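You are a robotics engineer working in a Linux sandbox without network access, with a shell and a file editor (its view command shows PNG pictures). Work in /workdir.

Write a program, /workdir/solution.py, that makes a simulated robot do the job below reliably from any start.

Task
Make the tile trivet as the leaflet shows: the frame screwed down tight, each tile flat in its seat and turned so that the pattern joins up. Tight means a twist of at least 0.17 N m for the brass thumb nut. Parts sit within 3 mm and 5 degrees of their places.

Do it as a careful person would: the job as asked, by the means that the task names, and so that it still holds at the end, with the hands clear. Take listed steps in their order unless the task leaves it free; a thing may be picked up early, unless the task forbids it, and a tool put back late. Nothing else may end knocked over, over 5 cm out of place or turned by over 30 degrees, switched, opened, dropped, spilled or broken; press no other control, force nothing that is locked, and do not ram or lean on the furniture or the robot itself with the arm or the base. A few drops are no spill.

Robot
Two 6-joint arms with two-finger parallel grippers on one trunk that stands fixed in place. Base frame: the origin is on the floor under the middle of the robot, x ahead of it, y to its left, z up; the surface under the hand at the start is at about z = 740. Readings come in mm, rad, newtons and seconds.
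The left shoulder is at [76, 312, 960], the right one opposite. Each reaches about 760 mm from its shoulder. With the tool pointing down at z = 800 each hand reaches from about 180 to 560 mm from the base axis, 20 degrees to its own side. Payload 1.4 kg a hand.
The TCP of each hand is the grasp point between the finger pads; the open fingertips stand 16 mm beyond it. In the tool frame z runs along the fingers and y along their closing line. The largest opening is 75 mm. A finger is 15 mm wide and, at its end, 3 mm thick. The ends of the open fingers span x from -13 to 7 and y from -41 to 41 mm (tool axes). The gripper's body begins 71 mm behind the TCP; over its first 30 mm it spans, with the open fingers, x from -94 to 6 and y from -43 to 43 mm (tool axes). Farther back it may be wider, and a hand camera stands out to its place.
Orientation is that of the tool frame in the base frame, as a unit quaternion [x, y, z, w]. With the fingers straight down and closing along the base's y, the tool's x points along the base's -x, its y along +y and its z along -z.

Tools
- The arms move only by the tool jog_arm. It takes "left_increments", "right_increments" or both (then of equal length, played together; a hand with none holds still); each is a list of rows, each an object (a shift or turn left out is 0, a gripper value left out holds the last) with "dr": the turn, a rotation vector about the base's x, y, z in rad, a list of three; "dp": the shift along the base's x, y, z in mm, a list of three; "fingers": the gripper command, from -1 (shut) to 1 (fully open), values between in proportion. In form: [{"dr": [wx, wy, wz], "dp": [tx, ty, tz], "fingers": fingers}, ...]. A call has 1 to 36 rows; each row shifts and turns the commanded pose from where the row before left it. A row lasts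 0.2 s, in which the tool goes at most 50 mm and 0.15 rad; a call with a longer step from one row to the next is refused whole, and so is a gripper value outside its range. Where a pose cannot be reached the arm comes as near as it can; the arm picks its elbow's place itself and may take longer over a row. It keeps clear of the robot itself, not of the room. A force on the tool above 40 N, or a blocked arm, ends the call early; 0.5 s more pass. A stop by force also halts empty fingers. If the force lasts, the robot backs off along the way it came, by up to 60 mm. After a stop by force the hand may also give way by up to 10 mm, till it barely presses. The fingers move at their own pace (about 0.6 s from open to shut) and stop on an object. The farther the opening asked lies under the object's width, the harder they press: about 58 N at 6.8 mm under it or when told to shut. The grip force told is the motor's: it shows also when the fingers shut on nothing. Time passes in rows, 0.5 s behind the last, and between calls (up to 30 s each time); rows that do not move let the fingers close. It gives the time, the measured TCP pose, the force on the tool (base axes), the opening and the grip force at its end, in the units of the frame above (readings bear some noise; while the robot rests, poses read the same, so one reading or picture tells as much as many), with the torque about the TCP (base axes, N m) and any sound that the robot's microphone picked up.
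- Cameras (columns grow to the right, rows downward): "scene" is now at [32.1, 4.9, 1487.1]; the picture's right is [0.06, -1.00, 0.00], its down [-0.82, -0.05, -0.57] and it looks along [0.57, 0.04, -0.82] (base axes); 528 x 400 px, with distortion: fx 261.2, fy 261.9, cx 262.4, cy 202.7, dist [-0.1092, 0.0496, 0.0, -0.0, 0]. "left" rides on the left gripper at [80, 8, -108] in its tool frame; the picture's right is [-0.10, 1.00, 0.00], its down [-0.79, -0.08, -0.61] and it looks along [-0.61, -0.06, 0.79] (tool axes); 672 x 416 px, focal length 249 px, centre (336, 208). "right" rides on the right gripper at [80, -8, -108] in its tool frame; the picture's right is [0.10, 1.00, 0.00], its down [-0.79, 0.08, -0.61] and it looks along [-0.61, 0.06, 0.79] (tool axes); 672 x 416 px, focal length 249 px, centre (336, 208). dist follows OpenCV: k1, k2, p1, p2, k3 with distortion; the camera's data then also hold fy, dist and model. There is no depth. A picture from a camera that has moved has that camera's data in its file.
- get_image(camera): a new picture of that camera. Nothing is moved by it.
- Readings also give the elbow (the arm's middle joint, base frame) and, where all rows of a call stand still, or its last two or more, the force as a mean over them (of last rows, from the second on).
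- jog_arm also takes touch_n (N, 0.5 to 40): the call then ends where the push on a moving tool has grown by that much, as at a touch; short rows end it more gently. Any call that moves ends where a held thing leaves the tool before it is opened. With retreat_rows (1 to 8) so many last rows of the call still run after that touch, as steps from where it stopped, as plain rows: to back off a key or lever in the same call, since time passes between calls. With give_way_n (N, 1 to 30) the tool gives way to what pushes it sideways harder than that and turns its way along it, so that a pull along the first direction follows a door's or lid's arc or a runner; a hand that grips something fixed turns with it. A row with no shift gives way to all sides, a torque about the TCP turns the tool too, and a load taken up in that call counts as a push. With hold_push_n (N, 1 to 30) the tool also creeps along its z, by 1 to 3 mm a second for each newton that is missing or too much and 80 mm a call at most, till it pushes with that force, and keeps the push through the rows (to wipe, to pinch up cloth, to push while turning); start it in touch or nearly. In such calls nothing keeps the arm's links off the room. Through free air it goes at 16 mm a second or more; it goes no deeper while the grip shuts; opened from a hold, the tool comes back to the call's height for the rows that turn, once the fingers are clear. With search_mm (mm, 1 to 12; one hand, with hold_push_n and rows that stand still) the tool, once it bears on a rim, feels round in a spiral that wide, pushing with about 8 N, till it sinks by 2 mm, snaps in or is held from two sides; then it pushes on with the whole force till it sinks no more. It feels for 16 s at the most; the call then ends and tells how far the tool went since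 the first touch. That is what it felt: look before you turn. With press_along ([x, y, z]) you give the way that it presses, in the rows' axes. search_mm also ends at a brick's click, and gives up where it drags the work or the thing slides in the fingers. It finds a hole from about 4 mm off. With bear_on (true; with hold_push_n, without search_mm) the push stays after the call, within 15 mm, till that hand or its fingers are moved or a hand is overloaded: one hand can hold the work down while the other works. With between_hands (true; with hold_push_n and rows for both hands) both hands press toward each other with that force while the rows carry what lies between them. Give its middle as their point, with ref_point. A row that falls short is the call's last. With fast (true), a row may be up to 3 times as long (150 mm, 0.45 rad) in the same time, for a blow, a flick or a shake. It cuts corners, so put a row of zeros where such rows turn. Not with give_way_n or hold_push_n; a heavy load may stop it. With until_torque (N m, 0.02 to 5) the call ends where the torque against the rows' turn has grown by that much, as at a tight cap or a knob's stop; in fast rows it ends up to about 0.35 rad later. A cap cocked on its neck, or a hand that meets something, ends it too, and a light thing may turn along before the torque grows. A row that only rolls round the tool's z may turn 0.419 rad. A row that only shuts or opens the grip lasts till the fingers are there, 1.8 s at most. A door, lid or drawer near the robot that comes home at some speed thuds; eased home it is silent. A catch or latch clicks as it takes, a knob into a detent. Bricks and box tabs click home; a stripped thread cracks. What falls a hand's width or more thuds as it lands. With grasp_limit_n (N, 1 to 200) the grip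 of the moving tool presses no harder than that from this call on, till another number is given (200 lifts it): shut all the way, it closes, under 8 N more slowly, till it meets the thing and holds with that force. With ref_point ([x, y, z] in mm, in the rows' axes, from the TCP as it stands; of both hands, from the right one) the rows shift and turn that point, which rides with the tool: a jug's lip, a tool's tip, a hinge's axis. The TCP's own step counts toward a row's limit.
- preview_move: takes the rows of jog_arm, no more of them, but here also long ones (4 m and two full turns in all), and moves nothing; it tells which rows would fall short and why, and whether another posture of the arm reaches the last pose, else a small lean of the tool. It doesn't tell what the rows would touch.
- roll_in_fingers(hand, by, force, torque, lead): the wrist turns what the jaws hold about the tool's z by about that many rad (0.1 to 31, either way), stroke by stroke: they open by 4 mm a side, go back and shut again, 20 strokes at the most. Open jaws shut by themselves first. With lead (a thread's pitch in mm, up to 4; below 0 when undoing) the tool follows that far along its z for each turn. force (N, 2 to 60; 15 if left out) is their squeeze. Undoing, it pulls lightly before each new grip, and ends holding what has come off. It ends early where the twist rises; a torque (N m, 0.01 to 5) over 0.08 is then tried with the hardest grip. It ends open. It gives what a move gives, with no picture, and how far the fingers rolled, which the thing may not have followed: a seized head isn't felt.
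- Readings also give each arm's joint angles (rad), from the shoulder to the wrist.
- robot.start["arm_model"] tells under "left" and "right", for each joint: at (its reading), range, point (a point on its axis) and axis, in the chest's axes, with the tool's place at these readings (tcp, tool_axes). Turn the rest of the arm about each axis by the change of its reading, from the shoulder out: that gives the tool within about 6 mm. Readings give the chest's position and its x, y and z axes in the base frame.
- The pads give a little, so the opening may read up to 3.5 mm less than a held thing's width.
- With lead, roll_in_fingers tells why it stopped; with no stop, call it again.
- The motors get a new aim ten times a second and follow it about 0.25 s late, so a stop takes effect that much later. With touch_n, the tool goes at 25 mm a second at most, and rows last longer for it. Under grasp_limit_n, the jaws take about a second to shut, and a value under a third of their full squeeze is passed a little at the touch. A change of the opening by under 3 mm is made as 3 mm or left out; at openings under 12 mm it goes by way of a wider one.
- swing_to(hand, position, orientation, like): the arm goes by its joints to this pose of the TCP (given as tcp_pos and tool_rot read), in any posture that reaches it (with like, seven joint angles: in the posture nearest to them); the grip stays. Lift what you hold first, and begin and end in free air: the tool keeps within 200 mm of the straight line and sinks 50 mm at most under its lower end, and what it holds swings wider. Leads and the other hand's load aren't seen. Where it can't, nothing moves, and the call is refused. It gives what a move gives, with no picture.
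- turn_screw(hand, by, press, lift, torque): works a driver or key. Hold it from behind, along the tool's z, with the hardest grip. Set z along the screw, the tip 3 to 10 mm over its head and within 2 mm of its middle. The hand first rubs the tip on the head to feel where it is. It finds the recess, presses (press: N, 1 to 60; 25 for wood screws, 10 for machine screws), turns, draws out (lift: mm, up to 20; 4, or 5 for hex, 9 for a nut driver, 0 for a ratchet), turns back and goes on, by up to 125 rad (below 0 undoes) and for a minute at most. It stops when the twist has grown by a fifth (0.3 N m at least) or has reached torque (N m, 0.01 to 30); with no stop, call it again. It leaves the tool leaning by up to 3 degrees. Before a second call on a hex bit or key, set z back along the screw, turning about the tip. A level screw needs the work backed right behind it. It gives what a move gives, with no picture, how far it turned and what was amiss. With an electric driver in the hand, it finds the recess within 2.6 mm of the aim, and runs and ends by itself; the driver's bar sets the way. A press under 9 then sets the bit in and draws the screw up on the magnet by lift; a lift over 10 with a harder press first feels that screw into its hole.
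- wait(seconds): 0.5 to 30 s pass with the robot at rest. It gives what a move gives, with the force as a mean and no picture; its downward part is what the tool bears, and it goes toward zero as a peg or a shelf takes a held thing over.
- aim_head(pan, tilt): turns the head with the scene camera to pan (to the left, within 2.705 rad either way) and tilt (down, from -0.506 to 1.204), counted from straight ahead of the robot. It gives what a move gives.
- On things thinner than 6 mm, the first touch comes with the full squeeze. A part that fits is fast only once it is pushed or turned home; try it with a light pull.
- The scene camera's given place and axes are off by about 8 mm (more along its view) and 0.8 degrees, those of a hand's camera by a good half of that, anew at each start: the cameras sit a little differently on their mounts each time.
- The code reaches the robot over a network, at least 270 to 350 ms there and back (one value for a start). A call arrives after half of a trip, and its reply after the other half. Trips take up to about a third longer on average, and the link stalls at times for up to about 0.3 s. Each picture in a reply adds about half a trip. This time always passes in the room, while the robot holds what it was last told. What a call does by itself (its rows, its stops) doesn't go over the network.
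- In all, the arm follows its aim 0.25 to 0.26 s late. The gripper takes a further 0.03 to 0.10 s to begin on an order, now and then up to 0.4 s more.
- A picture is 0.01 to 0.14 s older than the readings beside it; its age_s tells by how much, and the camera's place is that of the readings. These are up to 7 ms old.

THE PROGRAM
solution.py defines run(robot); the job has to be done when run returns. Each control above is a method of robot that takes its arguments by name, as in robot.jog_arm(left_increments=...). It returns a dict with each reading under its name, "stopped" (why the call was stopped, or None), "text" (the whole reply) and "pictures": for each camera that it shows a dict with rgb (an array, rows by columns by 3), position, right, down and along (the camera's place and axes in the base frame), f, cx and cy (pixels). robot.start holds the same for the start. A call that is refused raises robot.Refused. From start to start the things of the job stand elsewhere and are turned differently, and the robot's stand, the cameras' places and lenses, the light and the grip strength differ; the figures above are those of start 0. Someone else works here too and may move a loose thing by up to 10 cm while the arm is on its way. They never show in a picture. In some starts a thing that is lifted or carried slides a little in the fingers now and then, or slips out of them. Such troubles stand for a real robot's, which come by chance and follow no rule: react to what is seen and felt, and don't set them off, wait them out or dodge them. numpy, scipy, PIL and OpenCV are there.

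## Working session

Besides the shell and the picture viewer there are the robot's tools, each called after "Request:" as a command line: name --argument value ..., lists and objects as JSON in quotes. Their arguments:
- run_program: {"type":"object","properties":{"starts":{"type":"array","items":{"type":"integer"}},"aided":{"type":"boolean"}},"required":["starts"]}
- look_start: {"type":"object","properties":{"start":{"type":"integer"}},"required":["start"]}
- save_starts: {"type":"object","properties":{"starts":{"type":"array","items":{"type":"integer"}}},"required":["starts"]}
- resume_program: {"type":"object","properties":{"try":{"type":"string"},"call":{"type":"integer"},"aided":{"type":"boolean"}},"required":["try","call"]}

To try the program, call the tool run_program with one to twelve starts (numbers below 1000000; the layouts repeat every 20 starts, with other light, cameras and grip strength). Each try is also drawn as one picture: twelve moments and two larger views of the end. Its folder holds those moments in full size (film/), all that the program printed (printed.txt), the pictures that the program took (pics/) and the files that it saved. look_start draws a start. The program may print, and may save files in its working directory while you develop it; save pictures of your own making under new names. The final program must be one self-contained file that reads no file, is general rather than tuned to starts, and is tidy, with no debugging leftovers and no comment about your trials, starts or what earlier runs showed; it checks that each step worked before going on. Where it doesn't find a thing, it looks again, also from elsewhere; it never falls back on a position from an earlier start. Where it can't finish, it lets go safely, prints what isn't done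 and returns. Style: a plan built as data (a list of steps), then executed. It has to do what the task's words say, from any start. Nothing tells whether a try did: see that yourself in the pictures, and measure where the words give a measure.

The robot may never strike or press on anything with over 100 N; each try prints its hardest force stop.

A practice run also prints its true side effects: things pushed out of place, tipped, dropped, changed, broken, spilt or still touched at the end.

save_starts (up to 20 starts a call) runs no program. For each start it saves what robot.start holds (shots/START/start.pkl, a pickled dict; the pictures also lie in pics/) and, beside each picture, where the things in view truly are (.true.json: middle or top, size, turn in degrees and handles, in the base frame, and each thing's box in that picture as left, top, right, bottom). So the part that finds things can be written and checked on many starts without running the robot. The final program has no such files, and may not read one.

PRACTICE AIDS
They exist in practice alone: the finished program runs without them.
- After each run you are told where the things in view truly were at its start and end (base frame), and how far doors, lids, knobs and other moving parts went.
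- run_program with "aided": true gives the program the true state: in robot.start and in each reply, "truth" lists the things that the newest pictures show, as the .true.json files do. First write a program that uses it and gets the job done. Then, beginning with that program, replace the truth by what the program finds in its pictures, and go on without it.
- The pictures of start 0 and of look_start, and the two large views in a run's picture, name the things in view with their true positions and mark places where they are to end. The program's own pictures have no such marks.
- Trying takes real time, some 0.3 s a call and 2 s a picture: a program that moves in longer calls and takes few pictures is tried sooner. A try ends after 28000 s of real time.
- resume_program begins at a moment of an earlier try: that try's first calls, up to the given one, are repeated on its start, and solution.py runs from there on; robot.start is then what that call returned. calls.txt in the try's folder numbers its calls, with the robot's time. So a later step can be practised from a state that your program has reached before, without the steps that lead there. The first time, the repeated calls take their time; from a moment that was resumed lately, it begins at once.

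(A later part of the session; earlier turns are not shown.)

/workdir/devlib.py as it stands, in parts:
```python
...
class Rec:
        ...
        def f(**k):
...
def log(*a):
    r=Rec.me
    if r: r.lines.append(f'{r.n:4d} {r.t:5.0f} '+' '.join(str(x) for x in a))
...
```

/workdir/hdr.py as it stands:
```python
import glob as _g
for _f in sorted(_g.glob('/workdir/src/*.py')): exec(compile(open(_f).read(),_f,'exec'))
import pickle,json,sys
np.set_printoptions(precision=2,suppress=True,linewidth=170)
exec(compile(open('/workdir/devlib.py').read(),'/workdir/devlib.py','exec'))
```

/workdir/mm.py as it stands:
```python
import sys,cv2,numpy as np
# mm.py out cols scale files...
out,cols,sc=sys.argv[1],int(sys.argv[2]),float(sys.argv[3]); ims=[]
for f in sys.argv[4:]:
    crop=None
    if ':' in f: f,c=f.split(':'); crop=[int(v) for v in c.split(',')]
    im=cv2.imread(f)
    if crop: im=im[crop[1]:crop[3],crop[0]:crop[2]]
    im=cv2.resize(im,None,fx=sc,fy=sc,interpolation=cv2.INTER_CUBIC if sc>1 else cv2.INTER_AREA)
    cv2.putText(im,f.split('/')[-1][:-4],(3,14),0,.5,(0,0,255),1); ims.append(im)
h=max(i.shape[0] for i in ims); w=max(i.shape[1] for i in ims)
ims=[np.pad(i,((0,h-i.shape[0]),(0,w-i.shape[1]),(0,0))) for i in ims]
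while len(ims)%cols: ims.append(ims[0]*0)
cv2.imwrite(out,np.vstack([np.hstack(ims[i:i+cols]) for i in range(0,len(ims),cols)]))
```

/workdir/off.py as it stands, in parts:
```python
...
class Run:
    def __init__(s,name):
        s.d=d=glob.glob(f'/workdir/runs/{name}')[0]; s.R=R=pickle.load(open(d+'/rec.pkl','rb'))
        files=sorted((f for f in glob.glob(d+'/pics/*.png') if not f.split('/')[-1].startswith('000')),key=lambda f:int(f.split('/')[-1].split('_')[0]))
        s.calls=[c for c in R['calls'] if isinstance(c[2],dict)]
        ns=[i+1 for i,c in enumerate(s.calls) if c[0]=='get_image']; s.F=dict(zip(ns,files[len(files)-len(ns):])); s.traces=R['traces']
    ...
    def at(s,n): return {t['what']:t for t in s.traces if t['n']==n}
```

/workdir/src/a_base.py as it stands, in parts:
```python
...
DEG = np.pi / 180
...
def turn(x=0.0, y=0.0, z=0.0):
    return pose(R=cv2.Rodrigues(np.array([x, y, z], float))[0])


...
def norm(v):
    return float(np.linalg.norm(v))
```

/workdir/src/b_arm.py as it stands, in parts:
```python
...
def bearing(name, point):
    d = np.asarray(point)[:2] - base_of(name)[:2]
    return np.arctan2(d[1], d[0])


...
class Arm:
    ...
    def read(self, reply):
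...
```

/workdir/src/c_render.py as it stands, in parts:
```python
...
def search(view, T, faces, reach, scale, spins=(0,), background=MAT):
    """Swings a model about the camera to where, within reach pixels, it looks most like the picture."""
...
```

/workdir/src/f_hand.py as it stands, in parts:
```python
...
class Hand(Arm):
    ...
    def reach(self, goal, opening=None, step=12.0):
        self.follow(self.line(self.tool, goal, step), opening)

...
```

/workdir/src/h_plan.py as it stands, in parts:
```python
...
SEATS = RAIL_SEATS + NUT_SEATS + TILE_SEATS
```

View /workdir/v/o.png

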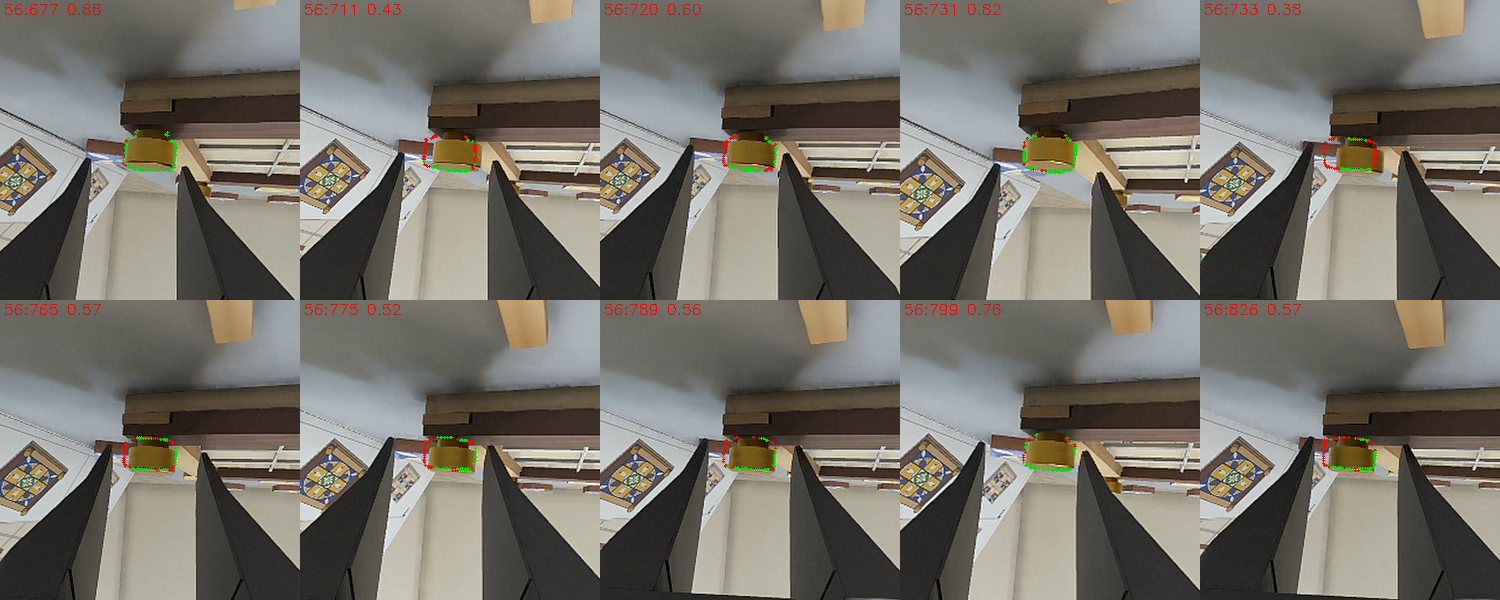

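```bash
cd /workdir && cat > tb.py <<'EOF'
exec(open('/workdir/off.py').read())
import re
for name in sys.argv[1].split(','):
    r=Run(name); L=open(r.d+'/log.txt').read().split('\n'); seats={s.name:s for s in SEATS}
    st=pickle.load(open(sorted(glob.glob(r.d+'/state*.pkl'),key=lambda f:int(f.split('state')[-1][:-4]))[3],'rb')); B=st['board']
    for i,l in enumerate(L):
        if 'TIGHTEN far' not in l: continue
        seat=seats[' '.join(l.split()[3:6])]; hand=l.split()[6]; rows=[]; az=bearing(hand,(B@seat.T)[:,3])+int(l.split()[7])*DEG
        for m in L[i+1:]:
            if 'CHECKPOINT' in m or 'TROUBLE' in m: break
            if m.split()[2]!='seated': continue
            n=int(m.split()[0]); a=r.at(n); tr=re.search(r'true brass +\[(.*?)\]',m)
            b=a['board']; P=(b['camera']@b['T']@seat.T)[:3,3]-(B@seat.T)[:3,3]; s=a['seated']; N=(s['camera']@s['T'])[:3,3]-(B@seat.T)[:3,3]
            t=np.array(eval(tr.group(1)))-0 if tr else np.zeros(3)
            rows.append(np.r_[n,(turn(z=-az)[:3,:3]@P),b['agree'],(turn(z=-az)[:3,:3]@N),s['agree'],turn(z=-az)[:3,:3]@t,b['camera'][2,3]-B[2,3]])
        if not rows: continue
        rows=np.array(rows); rows[:,9:11]-=rows[0,9:11]; rows[:,11]-=777
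        print(name,l); np.set_printoptions(precision=1)
        if len(sys.argv)>2: print(rows)
        else: print('  first',rows[0,1:4],'mean',rows[1:,1:4].mean(0),'sd',rows[1:,1:4].std(0),'last',rows[-1,1:4],'true',rows[-1,9:11],'agree',rows[1:,4].mean().round(2),rows[1:,8].mean().round(2),'cam',rows[1:,12].mean().round())
EOF
python3 tb.py 032_start56 x | sed -n '40,125p'; python3 tb.py 032_start41,032_start45,032_start47,032_start49,032_start51,032_start42,032_start43,032_start46,032_start48,032_start50,032_start52 | cut -c1-200
```

```text
 [567.   -4.5  -1.6  -0.    0.9  -3.5  -0.3   3.    0.7   0.8  -1.8   4.   45.7]
 [574.   -4.5  -1.7  -0.1   0.9  -3.7  -0.6   2.7   0.9   0.8  -1.8   4.   47.1]
 [581.   -5.1  -2.4  -0.6   0.9  -4.4  -1.2   2.    0.9   0.8  -1.8   3.   47.8]
 [589.   -4.8  -2.9   1.7   0.9  -3.8  -1.5   3.9   0.7   0.8  -1.8   3.   44.7]
 [599.   -4.9  -2.8  -0.3   0.9  -3.9  -1.4   1.7   0.9   0.8  -1.8   3.   47.3]
 [608.   -4.6  -2.1  -0.5   0.9  -3.7  -0.9   1.4   0.9   0.8  -1.8   3.   47.6]
 [616.   -5.3  -2.8  -0.1   0.9  -4.2  -1.3   1.5   0.8   0.8  -1.8   2.   43.7]
 [623.   -4.7  -2.   -0.1   0.9  -3.5  -0.5   1.3   0.8   0.8  -1.8   2.   45.7]
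 [630.   -4.1  -2.4   1.8   0.9  -3.   -1.1   3.    0.6   0.8  -1.8   2.   43.9]
 [639.   -4.4  -2.6  -0.    0.9  -3.3  -1.2   1.    1.    0.8  -1.8   2.   47. ]
 [647.   -4.6  -3.1  -0.5   0.9  -4.1  -1.7   0.4   0.9   0.8  -1.8   2.   48. ]
 [655.   -5.5  -3.    0.1   0.9  -4.4  -1.5   0.5   0.7   0.8  -1.8   1.   42.6]
 [663.   -5.4  -2.6  -0.3   0.9  -4.   -0.9  -0.1   0.8   0.8  -1.8   1.   43.2]
 [670.   -5.1  -2.9  -0.    0.9  -4.6  -1.5  -0.    0.8   0.8  -1.8   1.   44.4]
 [677.   -4.9  -2.1  -2.2   0.9  -4.4  -0.6  -2.1   0.9   0.8  -1.8   1.   47.8]
 [685.   -6.8  -3.1   0.1   0.9  -6.1  -1.5  -2.4   0.6   0.8  -1.8   1.   39.5]
 [694.   -5.1  -3.   -0.    0.8  -3.9  -1.3  -0.9   0.8   0.8  -1.8   0.   41.6]
 [701.   -5.3  -4.2   2.8   0.8  -4.1  -2.3  -0.3   0.7   0.8  -1.8   0.   41.8]
 [711.   -8.9  -5.4  -0.7   0.8  -9.2  -4.1  -2.2   0.4   0.8  -1.8   0.   45.1]
 [720.   -8.7  -4.    0.9   0.8  -8.6  -2.   -0.8   0.6   0.8  -1.8   0.   44.6]]
032_start56  729  1455 TIGHTEN far right nut right 40 -40 lean 48
[[731.   -2.9  -4.3   0.6   0.8  -1.6  -2.5  -0.7   0.8   0.    0.    0.   57.4]
 [733.   -6.9  -5.4   1.5   0.7  -7.2  -5.6  -2.9   0.4   0.    0.    0.   41.2]
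 [741.   -6.9  -4.5   0.4   0.8  -5.6  -2.4  -1.2   0.6  -1.3   0.5   0.   42.8]
 [748.   -6.6  -3.    0.8   0.8  -6.1  -1.4  -0.5   0.6  -1.7   1.5   0.   42.1]
 [755.   -3.4  -1.   -1.3   0.8  -2.3   0.7  -2.5   0.9  -1.7   1.5   0.   62.7]
 [757.   -6.5  -1.8   1.1   0.8  -6.8   0.2  -3.1   0.6  -1.7   1.5   0.   44.2]
 [765.   -8.6  -5.    1.8   0.8  -9.   -4.3  -2.5   0.6   0.8  -1.8   0.   41.2]
 [775.   -7.4  -5.4   2.    0.8  -7.5  -4.3  -2.3   0.5   2.1  -2.4   0.   41.1]]
032_start56  785  1553 TIGHTEN far right nut right 40 -40 lean 48
[[787.   -3.2  -6.5   1.3   0.8  -2.2  -6.   -0.3   0.7   0.    0.    0.   57.1]
 [789.   -6.4  -6.9   6.1   0.7  -6.   -9.2   2.3   0.6   0.    0.    0.   42.9]
 [799.   -0.3  -4.8   0.7   0.8   0.3  -3.6  -0.9   0.8   1.3  -0.5   0.   44.6]
 [809.   -4.8  -6.3   0.6   0.8  -5.2  -4.8  -1.7   0.5  -1.3   0.5   0.   40.4]
 [817.   -3.8  -6.4  -1.6   0.8  -2.9  -4.8  -2.9   0.8  -0.9  -0.4   0.   46.3]
 [826.   -6.2  -7.4   1.8   0.7  -5.8  -9.6  -2.1   0.6   3.4  -2.9   0.   38.7]
 [834.   -2.3  -6.3   1.7   0.8  -2.2  -6.4  -0.6   0.5   4.7  -3.5   0.   41.4]]
032_start56  843  1663 TIGHTEN far right nut right 40 -40 lean 48
[[ 845.    -2.3   -7.1    3.2    0.7   -2.    -7.7    1.3    0.5    0.     0.     0.    58.3]
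 [ 847.    -2.   -10.7    2.1    0.8   -1.9  -10.8   -0.1    0.6    0.     0.     0.    44.4]
 [ 855.     0.7   -9.1    1.5    0.8    0.7   -7.3   -1.1    0.7    2.2   -0.2    0.    41.8]
 [ 862.    -2.    -2.6    2.2    0.7   -1.8   -4.     1.     0.3    2.2   -0.2    0.    57.5]
 [ 864.    -4.8   -5.3    2.6    0.7   -5.    -5.7    0.3    0.5    2.2   -0.2    0.    40.4]
 [ 874.    -4.    -7.4    0.5    0.7   -3.6   -7.9   -1.8    0.7    2.2   -0.2    0.    43.6]
 [ 884.    -3.2   -7.4    2.2    0.7   -3.    -7.7   -0.2    0.5    2.2   -0.2    0.    42.2]
 [ 892.    -2.2   -8.2    2.5    0.7   -2.3  -10.8    0.1    0.6    2.6   -1.1    0.    43.5]
 [ 899.    -0.5   -7.5    2.3    0.7   -0.    -9.9   -0.1    0.6    3.5   -0.7    0.    44.7]
 [ 907.    -0.6   -8.4    2.5    0.7   -0.4   -9.3   -0.     0.6    4.8   -1.2    0.    43.2]
 [ 915.     0.8   -8.6    2.3    0.7    0.7   -9.     0.     0.7    5.2   -2.2    0.    45.6]
 [ 923.     1.5   -8.     2.6    0.7    1.7   -8.3    0.2    0.6    5.2   -2.2    0.    43.5]
 [ 931.     1.4   -8.4    2.3    0.7    1.6   -8.9   -0.1    0.6    6.1   -1.8    0.    44.3]
 [ 941.     1.5   -9.     2.4    0.7    1.8   -9.5   -1.8    0.5    6.1   -1.8    0.    43.2]
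 [ 949.    -0.3   -9.7    3.2    0.7   -0.2  -10.1    0.5    0.4    6.1   -1.8    0.    41.2]
 [ 958.     0.9   -9.8    3.     0.7    1.   -10.4    0.5    0.6    6.1   -1.8    0.    44.7]
 [ 965.     2.9   -8.9    2.3    0.7    3.1   -9.    -0.1    0.6    6.1   -1.8    0.    44.6]
 [ 975.     2.2  -11.8    2.5    0.7    2.4  -13.    -1.7    0.7    7.5   -2.3    0.    39.3]
 [ 983.     6.1   -9.7    2.2    0.8    6.4  -10.     0.     0.8    8.8   -2.9    0.    46.5]
 [ 992.     5.8   -9.2    1.9    0.8    5.8   -9.4   -0.3    0.5    8.8   -2.9    0.    44.2]
 [1001.     4.2  -11.7    2.4    0.8    4.4  -13.2   -1.9    0.7   11.4   -4.     0.    39. ]
 [1010.     7.1  -11.5    2.7    0.8    7.2  -12.     0.6    0.5   11.4   -4.     0.    50.6]
 [1017.     5.5   -9.7    7.2    0.7    5.8   -9.9    5.     0.4   11.4   -4.     0.    54.4]
 [1019.     5.1  -10.2    3.     0.7    5.3  -11.     0.4    0.5   11.4   -4.     0.    44. ]
 [1026.     5.7  -11.8    2.3    0.8    5.6  -12.3    0.     0.6   11.4   -4.     0.    45.6]
 [1034.     5.8  -11.7    2.7    0.8    5.8  -14.2   -0.3    0.5   11.4   -4.     0.    41.2]
 [1044.     8.   -11.4    2.3    0.8    8.   -11.4    0.1    0.6   12.3   -3.6    0.    48.2]
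 [1053.     8.1  -10.1    2.2    0.8    8.7  -12.6   -1.9    0.5   12.3   -3.6    0.    41.2]
 [1060.     2.5    1.9    3.3    0.7    2.6    0.9    0.4    0.3   12.3   -3.6    0.    48.4]
 [1062.     0.8    0.8    3.4    0.6    0.7    0.    -1.3    0.2   12.3   -3.6    0.    43.9]
 [1069.     0.2    0.3    0.9    0.6    0.2   -0.5   -3.2    0.2   12.3   -3.6    0.    43.4]]
032_start41  350   599 TIGHTEN far left nut left 40 -40 lean 48
  first [-0.6  2.4  0.4] mean [-0.2  3.1  0.2] sd [0.6 0.7 0.3] last [-1.3  3.5 -0.1] true [1.2 0.8] agree 0.78 0.83 cam 49.0
032_start41  642  1192 TIGHTEN far right nut right 56 -56 lean 48
  first [-1.   0.5  0.3] mean [-2.4 -0.5  0.5] sd [1.5 0.8 0.4] last [-6.2 -1.8  1.3] true [0. 0.] agree 0.89 0.85 cam 49.0
032_start45  311   539 TIGHTEN far left nut left 40 -40 lean 48
  first [-1.2  3.2  0.2] mean [-0.5  2.8  0.6] sd [0.5 0.6 0.6] last [0.1 1.5 1.8] true [0. 0.] agree 0.79 0.88 cam 47.0
032_start45  572  1081 TIGHTEN far right nut right 60 -60 lean 44
  first [0.7 0.8 0.7] mean [0.3 0.3 0.7] sd [0.7 0.7 0.8] last [-1.2 -0.8  0.9] true [-0.7 -1.2] agree 0.86 0.97 cam 56.0
032_start47  688  1178 TIGHTEN far left nut left 32 -32 lean 48
  first [0.  3.8 0.6] mean [ 2.   3.2 -0.1] sd [0.4 0.5 0.2] last [2.2 3.  0.1] true [0. 0.] agree 0.89 0.83 cam 46.0
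032_start47  983  1737 TIGHTEN far right nut right 56 -56 lean 48
  first [-0.8  0.3  0.1] mean [-2.2 -1.6  0.4] sd [1.3 1.1 0.4] last [-6.2 -5.7  1.6] true [ 0.4 -0.9] agree 0.88 0.81 cam 50.0
032_start49  268   473 TIGHTEN far left nut left 40 -40 lean 48
  first [ 1.4  6.3 -3.6] mean [nan nan nan] sd [nan nan nan] last [ 1.4  6.3 -3.6] true [0. 0.] agree nan nan cam nan
032_start49  275   489 TIGHTEN far left nut left 40 -40 lean 48
  first [0.7 1.7 1.1] mean [0.9 2.6 0.7] sd [0.4 0.6 0.2] last [0.3 1.2 0.4] true [1.2 0.8] agree 0.79 0.83 cam 47.0
032_start49  524  1000 TIGHTEN far right nut right 64 -60 lean 48
  first [-3.6  0.6 -0.3] mean [-3.4 -0.1 -0. ] sd [0.8 0.8 0.5] last [-4.7 -2.1  0.4] true [-0.7 -1.2] agree 0.86 0.81 cam 47.0
032_start51  273   544 TIGHTEN far left nut left 52 -52 lean 48
  first [-0.9  2.3  1.2] mean [-0.9  2.8  1. ] sd [0.7 0.6 0.8] last [-2.3  3.   1.2] true [0. 0.] agree 0.81 0.75 cam 48.0
032_start51  488  1013 TIGHTEN far right nut right 60 -56 lean 48
  first [-4.6  0.1  0.6] mean [-5.  -0.6  0.3] sd [0.8 0.9 1.5] last [-7.  -0.4  0.6] true [-0.8 -1.2] agree 0.85 0.9 cam 48.0
032_start42  373   639 TIGHTEN far left nut left 60 -60 lean 48
  first [-1.1  2.9  0.3] mean [-0.7  3.3  0.3] sd [0.7 0.5 0.2] last [-2.   2.5  0.2] true [ 0.1 -1.4] agree 0.83 0.86 cam 47.0
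032_start42  576  1082 TIGHTEN far right nut right 52 -52 lean 48
  first [-3.5  0.4 -0.2] mean [-4.1 -0.7 -0.1] sd [1.4 1.2 0.8] last [-6.5 -3.6  0.3] true [ 0.3 -1. ] agree 0.84 0.75 cam 44.0
032_start43  318   543 TIGHTEN far left nut left 40 -40 lean 48
  first [-0.2  1.5  0.9] mean [0.7 2.3 0.9] sd [0.5 0.5 0.1] last [-0.4  1.7  1.2] true [1.2 0.7] agree 0.81 0.84 cam 53.0
032_start43  562  1057 TIGHTEN far right nut right 52 -56 lean 48
  first [-2.2 -0.5  0.9] mean [-2.6 -0.3  1.3] sd [1.2 0.6 0.4] last [-5.8 -2.1  2.3] true [0. 0.] agree 0.87 0.8 cam 44.0
032_start46  396   712 TIGHTEN far left nut left 56 -56 lean 48
  first [-0.5  1.   1.8] mean [-0.5  2.4  1.7] sd [0.3 0.6 0.4] last [-1.   1.4  1.7] true [0. 0.] agree 0.78 0.8 cam 45.0
032_start46  552  1064 TIGHTEN far left nut left 56 -56 lean 48
  first [-1.1  0.7  1.9] mean [-1.6  0.8  1.9] sd [0.  0.1 0.1] last [-1.6  0.8  1.8] true [0.6 0.8] agree 0.79 0.75 cam 42.0
032_start46  595  1142 TIGHTEN far right nut right 52 -48 lean 48
  first [-1.7  1.  -0.3] mean [-1.9  0.3 -0. ] sd [1.3 0.5 0.4] last [-6.  -1.4  0.7] true [ 0.3 -1. ] agree 0.86 0.74 cam 43.0
032_start48  231   408 TIGHTEN far left nut left 52 -56 lean 48
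  first [0.  1.7 1.6] mean [1.  2.3 1. ] sd [0.5 0.6 0.3] last [0.1 0.9 0.3] true [ 1.6 -1.2] agree 0.82 0.79 cam 48.0
032_start48  446   871 TIGHTEN far right nut right 52 -52 lean 48
  first [-4.2 -0.   1.7] mean [-5.1  0.2  1.4] sd [1.  0.8 0.5] last [-6.5 -0.3  1.8] true [ 0.2 -1. ] agree 0.86 0.77 cam 47.0
032_start50  251   438 TIGHTEN far left nut left 48 -44 lean 48
  first [0.7 1.6 1.8] mean [0.9 2.5 1.4] sd [0.6 0.5 0.2] last [-0.6  0.8  1.5] true [ 0.9 -0.4] agree 0.85 0.71 cam 51.0
032_start50  480   916 TIGHTEN far right nut right 60 -60 lean 48
  first [-4.  -1.2  0. ] mean [-4.9 -2.1 -0.4] sd [1.  0.7 0.9] last [-8.1 -2.7 -0.4] true [0. 0.] agree 0.87 0.78 cam 47.0
032_start52  262   460 TIGHTEN far left nut left 60 -60 lean 44
  first [-0.6  3.7 -1.3] mean [0.4 2.2 1.1] sd [0.6 0.9 0.7] last [-0.5  0.7  1.3] true [-0.1 -1.4] agree 0.87 0.79 cam 59.0
032_start52  459   886 TIGHTEN far right nut right 36 -36 lean 48
  first [0.3 1.7 0.2] mean [-0.  -0.4 -0.3] sd [1.2 1.  0.4] last [-4.9 -3.6  1.2] true [-0.4 -1.3] agree 0.9 0.87 cam 50.0/workdir/tb.py:20: RuntimeWarning: Mean of empty slice.
  else: print('  first',rows[0,1:4],'mean',rows[1:,1:4].mean(0),'sd',rows[1:,1:4].std(0),'last',rows[-1,1:4],'true',rows[-1,9:11],'agree',rows[1:,4].mean().round(2),rows[1:,8].mean().round(2),'cam',rows[1:,12].mean().round())
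numpy/_core/_methods.py:136: RuntimeWarning: invalid value encountered in divide
  ret = um.true_divide(
numpy/_core/_methods.py:222: RuntimeWarning: Degrees of freedom <= 0 for slice
  ret = _var(a, axis=axis, dtype=dtype, out=out, ddof=ddof,
numpy/_core/_methods.py:180: RuntimeWarning: invalid value encountered in divide
  arrmean = um.true_divide(arrmean, div, out=arrmean,
numpy/_core/_methods.py:211: RuntimeWarning: invalid value encountered in divide
  ret = um.true_divide(
numpy/_core/_methods.py:144: RuntimeWarning: invalid value encountered in scalar divide
  ret = ret.dtype.type(ret / rcount)
```

```bash
cd /workdir && cat > /tmp/t.py <<'EOF'
exec(open('/workdir/off.py').read())
r=Run('032_start42')
np.set_printoptions(precision=2)
for n,name,q0,c,q,e in r.R['moves']:
    if 1047<=n<=1056 or 1096<=n<=1111:
        rep=r.calls[n-1][2]
        print(n,name,'cmd',c[-1],'q',q,'F',rep[name+'_contact_force'],'elbow',rep[name+'_elbow'], rep['right_tcp_pos'])
print(r.calls[1051][2]['text'][:900])
EOF
python3 /tmp/t.py; python3 mm.py v/o.png 3 0.7 $(ls runs/032_start42/film/*.png | tail -3)
```

```text
1048 right cmd [-0.8  -0.12  1.84  1.17  0.13 -0.46] q [-0.79 -0.1   1.79  1.15  0.12 -0.41] F [-0.3, 0.1, 0.9] elbow [56.1, -296.1, 1223.0] [257.8, -494.9, 1010.7]
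1050 left cmd [-1.43  1.3   0.71  0.93  0.72  1.84] q [-1.38  1.25  0.68  0.98  0.7   1.82] F [-0.5, 5.4, 0.8] elbow [111.0, 34.0, 1043.1] [257.8, -494.9, 1010.7]
1052 left cmd [-1.44  1.33  0.76  0.85  0.72  1.79] q [-1.37  1.25  0.74  0.91  0.71  1.77] F [-0.1, -0.8, 0.5] elbow [113.1, 34.0, 1041.8] [257.7, -494.9, 1010.7]
1054 left cmd [-1.44  1.33  0.79  0.8   0.7   1.81] q [-1.36  1.26  0.76  0.88  0.71  1.78] F [0.0, 0.5, 1.9] elbow [116.0, 34.1, 1041.0] [257.7, -494.9, 1010.7]
1056 left cmd [-1.44  1.34  0.82  0.75  0.68  1.84] q [-1.34  1.26  0.81  0.84  0.7   1.8 ] F [-0.5, 1.7, 1.4] elbow [122.0, 36.0, 1040.2] [257.7, -494.9, 1010.7]
1097 right cmd [-0.8  -0.12  1.84  1.17  0.13 -0.46] q [-0.79 -0.1   1.79  1.14  0.13 -0.41] F [-0.8, -0.3, -0.3] elbow [56.0, -296.0, 1223.0] [259.1, -497.2, 1011.6]
1099 left cmd [-1.42  1.23  0.82  0.84  0.62  1.79] q [-1.37  1.17  0.81  0.87  0.61  1.77] F [-0.8, 4.5, -0.8] elbow [113.1, 43.0, 1064.0] [259.1, -497.2, 1011.5]
1101 left cmd [-1.43  1.36  0.65  0.95  0.64  1.78] q [-1.37  1.24  0.72  0.94  0.64  1.77] F [-0.7, 7.7, 0.6] elbow [114.8, 35.9, 1046.9] [259.1, -497.3, 1011.4]
1103 left cmd [-1.42  1.32  0.72  0.89  0.62  1.8 ] q [-1.36  1.23  0.72  0.94  0.64  1.8 ] F [0.2, 0.3, 1.2] elbow [116.0, 37.0, 1046.9] [259.1, -497.3, 1011.4]
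1105 left cmd [-1.43  1.38  0.68  0.88  0.62  1.8 ] q [-1.36  1.29  0.7   0.89  0.62  1.8 ] F [-0.5, -1.0, 2.6] elbow [117.0, 32.1, 1033.9] [259.2, -497.3, 1011.4]
1107 left cmd [-1.43  1.38  0.67  0.89  0.62  1.79] q [-1.36  1.29  0.71  0.89  0.61  1.8 ] F [0.6, -1.4, 1.5] elbow [118.1, 32.0, 1033.1] [259.2, -497.3, 1011.3]
1109 left cmd [-1.43  1.4   0.64  0.92  0.61  1.79] q [-1.35  1.31  0.72  0.89  0.6   1.8 ] F [-0.4, 6.9, 1.4] elbow [120.9, 32.0, 1028.1] [259.2, -497.3, 1011.3]
1111 left cmd [-1.43  1.44  0.57  0.96  0.64  1.76] q [-1.33  1.34  0.68  0.92  0.61  1.77] F [-1.3, 7.3, 1.6] elbow [125.1, 30.2, 1018.9] [259.2, -497.4, 1011.3]
time_s: 2161.5
left_tcp_pos: [309.7, -228.1, 829.7]
left_tool_rot: [0.931, 0.038, 0.36, 0.038]
left_contact_force: [-0.1, -0.8, 0.5]
left_wrist_torque: [0.06, 0.08, 0.0]
left_opening: 38.5
left_finger_force: 0.0
left_joint angles: [1.374, 1.255, 0.0, 0.744, 0.913, 2.281, -1.773]
left_elbow: [113.1, 34.0, 1041.8]
left hand out of reach, approached as far as the arm can: row 5 (row 5: the arm would meet the robot's body; short by 9.0 mm and 0.0 rad)
right_tcp_pos: [257.7, -494.9, 1010.7]
right_tool_rot: [0.177, 0.971, -0.034, 0.159]
right_contact_force: [-0.2, 0.2, 0.2]
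right_wrist_torque: [0.03, -0.01, 0.01]
right_opening: 75.1
right_finger_force: 0.1
right_joint angles: [-0.791, -0.099, 0.0, 1.791, 1.147, 1.447, -0.41]
right_elbow: [56.0, -295.0, 1223.0]
left joints allow a turn about the tool's z of: [0.175, -0.349]
chest position: [0.1, -0.1, 959.9]
chest axes: [[1.0, 0.0, 0.0], [0.0, 
```

View /workdir/v/o.png

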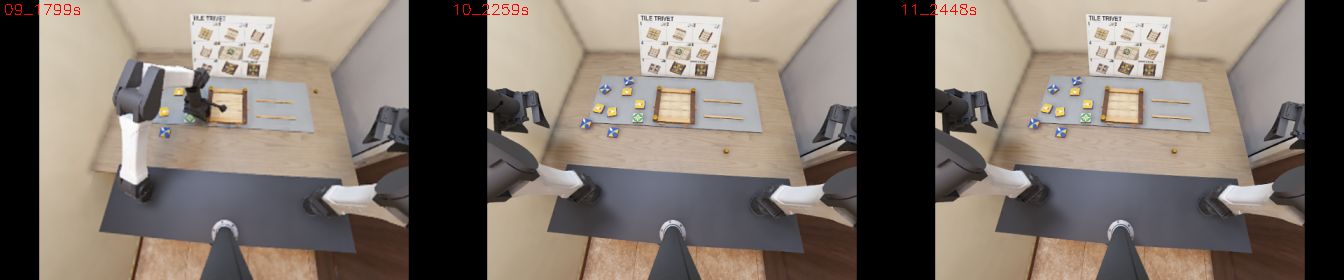

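```bash
cd /workdir && cat > /tmp/t.py <<'EOF'
exec(open('/workdir/off.py').read())
import re
np.set_printoptions(precision=2)
for d in sorted(glob.glob('/workdir/runs/032_start*')):
    R=pickle.load(open(d+'/rec.pkl','rb')); n=0; out=[]
    for name,k,c in R['calls']:
        if not isinstance(c,dict):
            rows=list(k.values())[0]; print(d[-7:],n,'REFUSED',name,c[:60],[(round(norm(r['dp'])),round(norm(r['dr']),2)) for r in rows][:14] if name=='jog_arm' else ''); continue
        n+=1
        m=re.search(r'out of reach.*',c.get('text',''))
        if m: out.append(f"{n}:"+re.sub(r'.*?\(row \d+: ','',m.group(0))[:70])
    print(d[-7:],len(out),out[:6])
EOF
python3 /tmp/t.py | cut -c1-600; awk '$1>=255 && $1<=280' runs/032_start49/log.txt | cut -c1-190
```

```text
start41 4 ["591:the arm would meet the robot's body; short by 9.0 mm and 0.0 rad)", "593:the arm would meet the robot's body; short by 8.0 mm and 0.017 rad)", "595:the arm would meet the robot's body; short by 4.0 mm and 0.0 rad)", "597:the arm would meet the robot's body; short by 5.0 mm and 0.0 rad)"]
start42 23 ["1026:the arm would meet the robot's body; short by 7.0 mm and 0.0 rad)", "1029:the arm would meet the robot's body; short by 18.0 mm and 0.035 rad)", '1037:joint 4 at its end (1 is at the shoulder); short by 31.0 mm and 0.105 ', '1038:joint 4 at its end (1 is at the shoulder); short by 13.0 mm and 0.017 ', '1040:joint 4 at its end (1 is at the shoulder); short by 41.0 mm and 0.122 ', "1046:the arm would meet the robot's body; short by 7.0 mm and 0.017 rad)"]
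start43 0 []
start45 0 []
start46 1216 REFUSED swing_to it found no way there; nothing moved 
start46 1216 REFUSED swing_to it found no way there; nothing moved 
start46 1223 REFUSED jog_arm row 11 steps farther than a row can; nothing moved [(7, 0.13), (7, 0.14), (7, 0.14), (6, 0.14), (6, 0.14), (6, 0.14), (6, 0.14), (6, 0.15), (6, 0.15), (7, 0.15), (7, 0.15), (8, 0.15), (0, 0.0), (0, 0.0)]
start46 14 ["1186:the arm would meet the robot's body; short by 4.0 mm and 0.0 rad)", "1188:the arm would meet the robot's body; short by 7.0 mm and 0.017 rad)", "1190:the arm would meet the robot's body; short by 6.0 mm and 0.017 rad)", "1192:the arm would meet the robot's body; short by 3.0 mm and 0.0 rad)", "1194:the arm would meet the robot's body; short by 4.0 mm and 0.0 rad)", "1196:the arm would meet the robot's body; short by 3.0 mm and 0.017 rad)"]
start47 0 []
start48 0 []
start49 271 REFUSED jog_arm row 1 steps farther than a row can; nothing moved [(54, 0.04), (54, 0.04), (54, 0.04), (53, 0.04), (52, 0.04), (51, 0.04), (50, 0.03), (49, 0.03), (48, 0.03), (47, 0.03), (45, 0.03), (44, 0.03), (42, 0.03), (6, 0.0)]
start49 271 REFUSED jog_arm row 1 steps farther than a row can; nothing moved [(51, 0.04), (51, 0.04), (51, 0.04), (50, 0.04), (50, 0.04), (49, 0.04), (48, 0.04), (47, 0.03), (46, 0.03), (45, 0.03), (44, 0.03), (43, 0.03), (42, 0.03), (40, 0.03)]
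start49 15 ["63:the arm would meet the robot's body; short by 3.0 mm and 0.0 rad)", '100:joint 4 at its end (1 is at the shoulder); short by 7.0 mm and 0.0 rad', '140:joint 4 at its end (1 is at the shoulder); short by 39.0 mm and 0.052 ', '177:joint 4 at its end (1 is at the shoulder); short by 39.0 mm and 0.035 ', '239:joint 4 at its end (1 is at the shoulder); short by 40.0 mm and 0.035 ', '270:joint 4 at its end (1 is at the shoulder); short by 34.0 mm and 0.035 ']
start50 0 []
start51 9 ["849:the arm would meet the robot's body; short by 5.0 mm and 0.087 rad)", "851:the arm would meet the robot's body; short by 11.0 mm and 0.052 rad)", "873:the arm would meet the robot's body; short by 2.0 mm and 0.052 rad)", "875:the arm would meet the robot's body; short by 7.0 mm and 0.035 rad)", "877:the arm would meet the robot's body; short by 4.0 mm and 0.017 rad)", "897:the arm would meet the robot's body; short by 2.0 mm and 0.052 rad)"]
start52 9 ["754:the arm would meet the robot's body; short by 4.0 mm and 0.035 rad)", "1279:the arm would meet the robot's body; short by 31.0 mm and 0.07 rad)", "1281:the arm would meet the robot's body; short by 3.0 mm and 0.0 rad)", "1371:the arm would meet the robot's body; short by 5.0 mm and 0.0 rad)", "1373:the arm would meet the robot's body; short by 5.0 mm and 0.017 rad)", "1375:the arm would meet the robot's body; short by 7.0 mm and 0.017 rad)"]
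start56 0 []
 255   452   held anew 1.0 None [0.5 -0.3 -1.7 | 0.0 -0.3 -0.1]
 255   452   hold off [2.1 -0.3 -4.1 | 0.7 -0.2 -0.6] 22.5
 255   452 INSERT far left nut drop 0 slant 0.0
 257   460   at [-2.3 -1.5 11.8 | 0.4 0.8 -0.7] hold [6.6 -0.3 10.4] 0.89
 257   460      miss [ 4.3  2.1  0.1 -0.2 -0.6  0. ]
 259   463   at [1.4 -0.6 14.1 | 0.1 -0.2 0.6] hold [6.5 -0.3 10.4] 0.89
 259   463      miss [-0.1  0.8 -1.2 -0.1 -0.1 -0. ]
 261   464   at [1.3 -0.4 13.9 | 0.2 -0.1 0.5] hold [6.5 -0.2 10.4] 0.89
 261   464      miss [-0.1  0.6 -1.1 -0.1 -0.2 -0. ]
 263   467   at [-1.5 -0.2 5.8 | 0.2 0.6 0.4] hold [6.8 -0.2 10.6] 0.9
 264   467   at [-1.5 -0.2 5.8 | 0.2 0.6 0.4] hold [6.8 -0.2 10.6] 0.9
 268   473   seated [0.5 -0.2 5.2 | -0.0 0.1 -0.0] height 5.2 0.94 true brass  [624.0, 15.0, 783.0] yaw161.0 tilt0
 268   473 CHECKPOINT 268 put on the far left nut
 268   473 TIGHTEN far left nut left 40 -40 lean 48
 271   482   seated [-0.2 -0.3 5.1 | 0.0 -0.0 0.0] height 5.1 0.96 true brass  [624.0, 15.0, 783.0] yaw161.0 tilt0
 271   482 REFUSED jog_arm row 1 steps farther than a row can; nothing moved
 271   482 TROUBLE tighten the far left nut : row 1 steps farther than a row can; nothing moved Traceback (most recent call last):
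 271   482 REFUSED jog_arm row 1 steps farther than a row can; nothing moved
 271   482 TROUBLE tighten the far left nut : row 1 steps farther than a row can; nothing moved Traceback (most recent call last):
 275   489 TIGHTEN far left nut left 40 -40 lean 48
 277   495   seated [0.7 -0.4 5.5 | 0.2 0.1 0.0] height 5.5 0.96 true brass  [624.0, 15.0, 783.0] yaw161.0 tilt0
 279   498   seated [0.2 -0.3 5.8 | 0.1 0.1 -0.0] height 5.8 0.81 true brass  [624.0, 15.0, 783.0] yaw161.0 tilt0
```

```bash
cd /workdir && for s in 41 49 51 46 52; do echo "== $s"; grep -n -B9 "fingers missed" runs/032_start$s/log.txt | grep "with\|tip off\|closed\|weak" | cut -d- -f2- | cut -c1-230; done
```

```text
== 41
 592  1106   with right lean33 side0 az-45 tip[-1.6  0.  -2.5] final cost3.7 [270.2 -522.0 745.2 | -0.0 0.0 0.0] true brass  [279.0, -510.0, 748.0] yaw109.0 tilt0
 594  1108   tip off [0.7 11.8 41.2 | -0.4 0.2 0.4]
 596  1110   tip off [-3.4 18.2 60.9 | 0.2 0.5 0.7]
 598  1113   tip off [-5.5 27.4 61.2 | 0.8 0.5 1.8]
 600  1118   tip off [-5.4 23.4 60.2 | 0.4 -0.0 2.2]
 602  1123   tip off [-2.4 26.0 59.8 | 0.2 -0.1 2.8]
 604  1130   closed 0.0 39.5
== 49
1048  2199   with right lean33 side0 az-0 tip[-1.6  0.  -1.5] final cost3.8 [329.2 -1.0 746.8 | 0.1 -0.2 -0.0] true edge t [319.0, 11.0, 746.0] yaw-90.0 tilt0
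1050  2201   tip off [-1.0 1.7 45.6 | 0.1 0.5 0.4]
1052  2203   tip off [-2.1 -2.5 57.3 | -0.8 0.6 0.1]
1054  2206   tip off [-5.6 -8.9 56.4 | -2.1 1.3 0.2]
1056  2209   tip off [-7.0 -13.5 60.6 | -3.1 1.4 -0.5]
1058  2212   tip off [-12.5 -22.2 60.0 | -4.7 2.4 -0.5]
1060  2218   closed 0.0 38.9
1068  2244   with right lean40 side0 az0 tip[-0.7  0.  -1.5] final cost4.3 [328.4 -1.5 746.3 | 0.2 -0.0 0.1] true edge t [319.0, 11.0, 746.0] yaw-90.0 tilt0
1070  2247   tip off [14.9 -26.8 26.7 | -2.6 1.1 -1.8]
1072  2250   tip off [14.8 -29.9 29.7 | -3.3 0.9 -2.6]
1074  2254   tip off [17.3 -27.5 19.1 | -2.6 0.4 -2.8]
1076  2258   tip off [16.1 -27.8 17.8 | -2.8 0.5 -2.7]
1078  2262   tip off [16.0 -28.3 17.6 | -2.8 0.6 -2.6]
1080  2267   closed 0.0 37.3
== 51
 850  1877   with right lean40 side0 az134 tip[-0.7  0.  -2.5] final cost4.3 [284.1 -3.7 748.4 | -92.6 39.1 105.8] true brass  [291.0, 3.0, 751.0] yaw-46.0 tilt82
 852  1880   tip off [1.0 -8.3 36.9 | 4.9 8.6 -3.9]
 854  1884   tip off [1.9 -10.9 39.2 | 5.2 8.5 -3.5]
 856  1888   tip off [-1.2 -17.0 26.4 | 2.6 8.4 -3.0]
 858  1892   tip off [-1.2 -18.2 22.4 | 3.3 9.2 -3.2]
 860  1895   tip off [1.2 -15.1 21.0 | 4.3 9.0 -4.9]
 862  1900   closed 0.0 39.5
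 874  1940   with right lean44 side0 az137 tip[-0.1  0.  -2.5] final cost4.7 [277.1 -10.7 748.8 | -30.7 -77.6 -35.1] true brass  [283.0, -5.0, 751.0] yaw-127.0 tilt82
 876  1944   tip off [-0.7 -16.7 24.2 | 10.4 0.5 -15.8]
 878  1948   tip off [0.0 -18.2 36.3 | 9.7 -0.6 -14.2]
 880  1952   tip off [2.3 -15.1 16.2 | 9.0 -0.5 -14.8]
 882  1956   tip off [4.3 -13.3 17.8 | 10.6 -0.3 -13.9]
 884  1959   tip off [3.1 -13.9 15.6 | 9.4 -1.1 -13.9]
 886  1965   closed 0.0 45.5
== 46
1185  2449   with left lean12 side0 az31 tip[-4.4  0.  -1.5] to [290.   0.] cost6.8 [257.4 323.6 741.8 | 1.0 -0.1 31.3] true edge t [269.0, 336.0, 746.0] yaw-59.0 tilt0
1187  2451   tip off [-0.5 -1.1 6.9 | -0.1 -0.1 -0.8]
1189  2452   tip off [-0.8 -1.0 19.9 | -0.2 -0.1 -0.8]
1191  2454   tip off [-1.0 -0.9 19.8 | -0.2 -0.2 -0.8]
1193  2456   tip off [-6.2 1.1 18.7 | 0.4 0.6 -0.1]
1195  2458   tip off [-10.4 -0.6 19.7 | 0.2 1.0 1.1]
1197  2462   closed 0.0 37.9
== 52
 720  1414   with right lean40 side0 az0 tip[-0.7  0.  -2.5] final cost4.4 [682.8 -229.9 750.7 | -0.0 -0.0 -0.0] true brass  [680.0, -238.0, 756.0] yaw117.0 tilt0
 722  1416   tip off [-3.2 1.4 -2.1 | -0.2 0.3 0.1]
 724  1418   tip off [-2.1 0.4 15.5 | -0.5 -0.1 -0.2]
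 726  1421   tip off [1.1 0.7 -2.9 | -0.3 0.1 0.0]
 729  1425   tip off [3.4 -1.0 -1.5 | -2.2 -0.6 -0.7]
 732  1429   tip off [3.3 1.4 -1.2 | -3.4 -0.8 -0.9]
 735  1434   closed 0.0 40.6
1286  2563   with left lean12 side0 az-75 tip[ 4.4 -0.  -1.5] final cost3.0 [329.4 -9.7 746.5 | -0.2 0.1 104.7] true edge t [331.0, -13.0, 746.0] yaw14.0 tilt0
1288  2567   tip off [4.4 1.1 75.0 | -2.1 -1.0 1.8]
1290  2572   tip off [-0.0 6.3 80.6 | -1.2 -0.1 1.3]
1292  2577   tip off [1.3 2.5 69.4 | -1.8 -0.6 1.1]
1294  2582   tip off [2.0 1.6 71.8 | -2.0 -1.0 1.2]
1296  2587   tip off [1.8 1.6 70.0 | -1.6 -0.6 1.1]
1298  2594   closed 0.0 40.7
1368  2738   with left lean12 side0 az1 tip[ 4.4 -0.  -1.5] to [330.   0.] cost11.0 [280.1 414.2 743.8 | -1.3 0.6 -178.9] true corner [289.0, 404.0, 746.0] yaw-180.0 tilt0
1370  2741   tip off [-1.4 -2.2 -0.3 | -0.3 0.3 -0.1]
1372  2743   tip off [-1.5 -2.2 11.3 | -0.5 0.3 -0.2]
1374  2744   tip off [-1.7 -2.3 11.2 | -0.6 0.3 -0.3]
1376  2746   tip off [-1.9 -2.3 11.1 | -0.5 0.4 -0.2]
1378  2747   tip off [-2.2 -2.3 11.1 | -0.3 0.4 -0.1]
1380  2751   closed 0.0 39.5
1490  2978   with left lean24 side0 az-79 tip[ 2.8 -0.   1.5] final cost7.3 [346.4 42.5 745.6 | 0.5 -0.5 100.9] true corner [348.0, 39.0, 746.0] yaw100.0 tilt0
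1492  2983   tip off [13.9 -1.7 73.2 | -1.8 1.1 2.7]
1494  2988   tip off [16.9 -2.8 85.6 | -2.6 0.4 2.9]
1496  2993   tip off [16.0 -2.3 73.1 | -2.4 0.7 2.8]
1498  2998   tip off [17.1 -4.2 74.6 | -2.8 0.3 2.7]
1500  3003   tip off [14.8 -1.3 71.9 | -2.4 0.5 3.0]
1502  3010   closed 0.0 44.0
```

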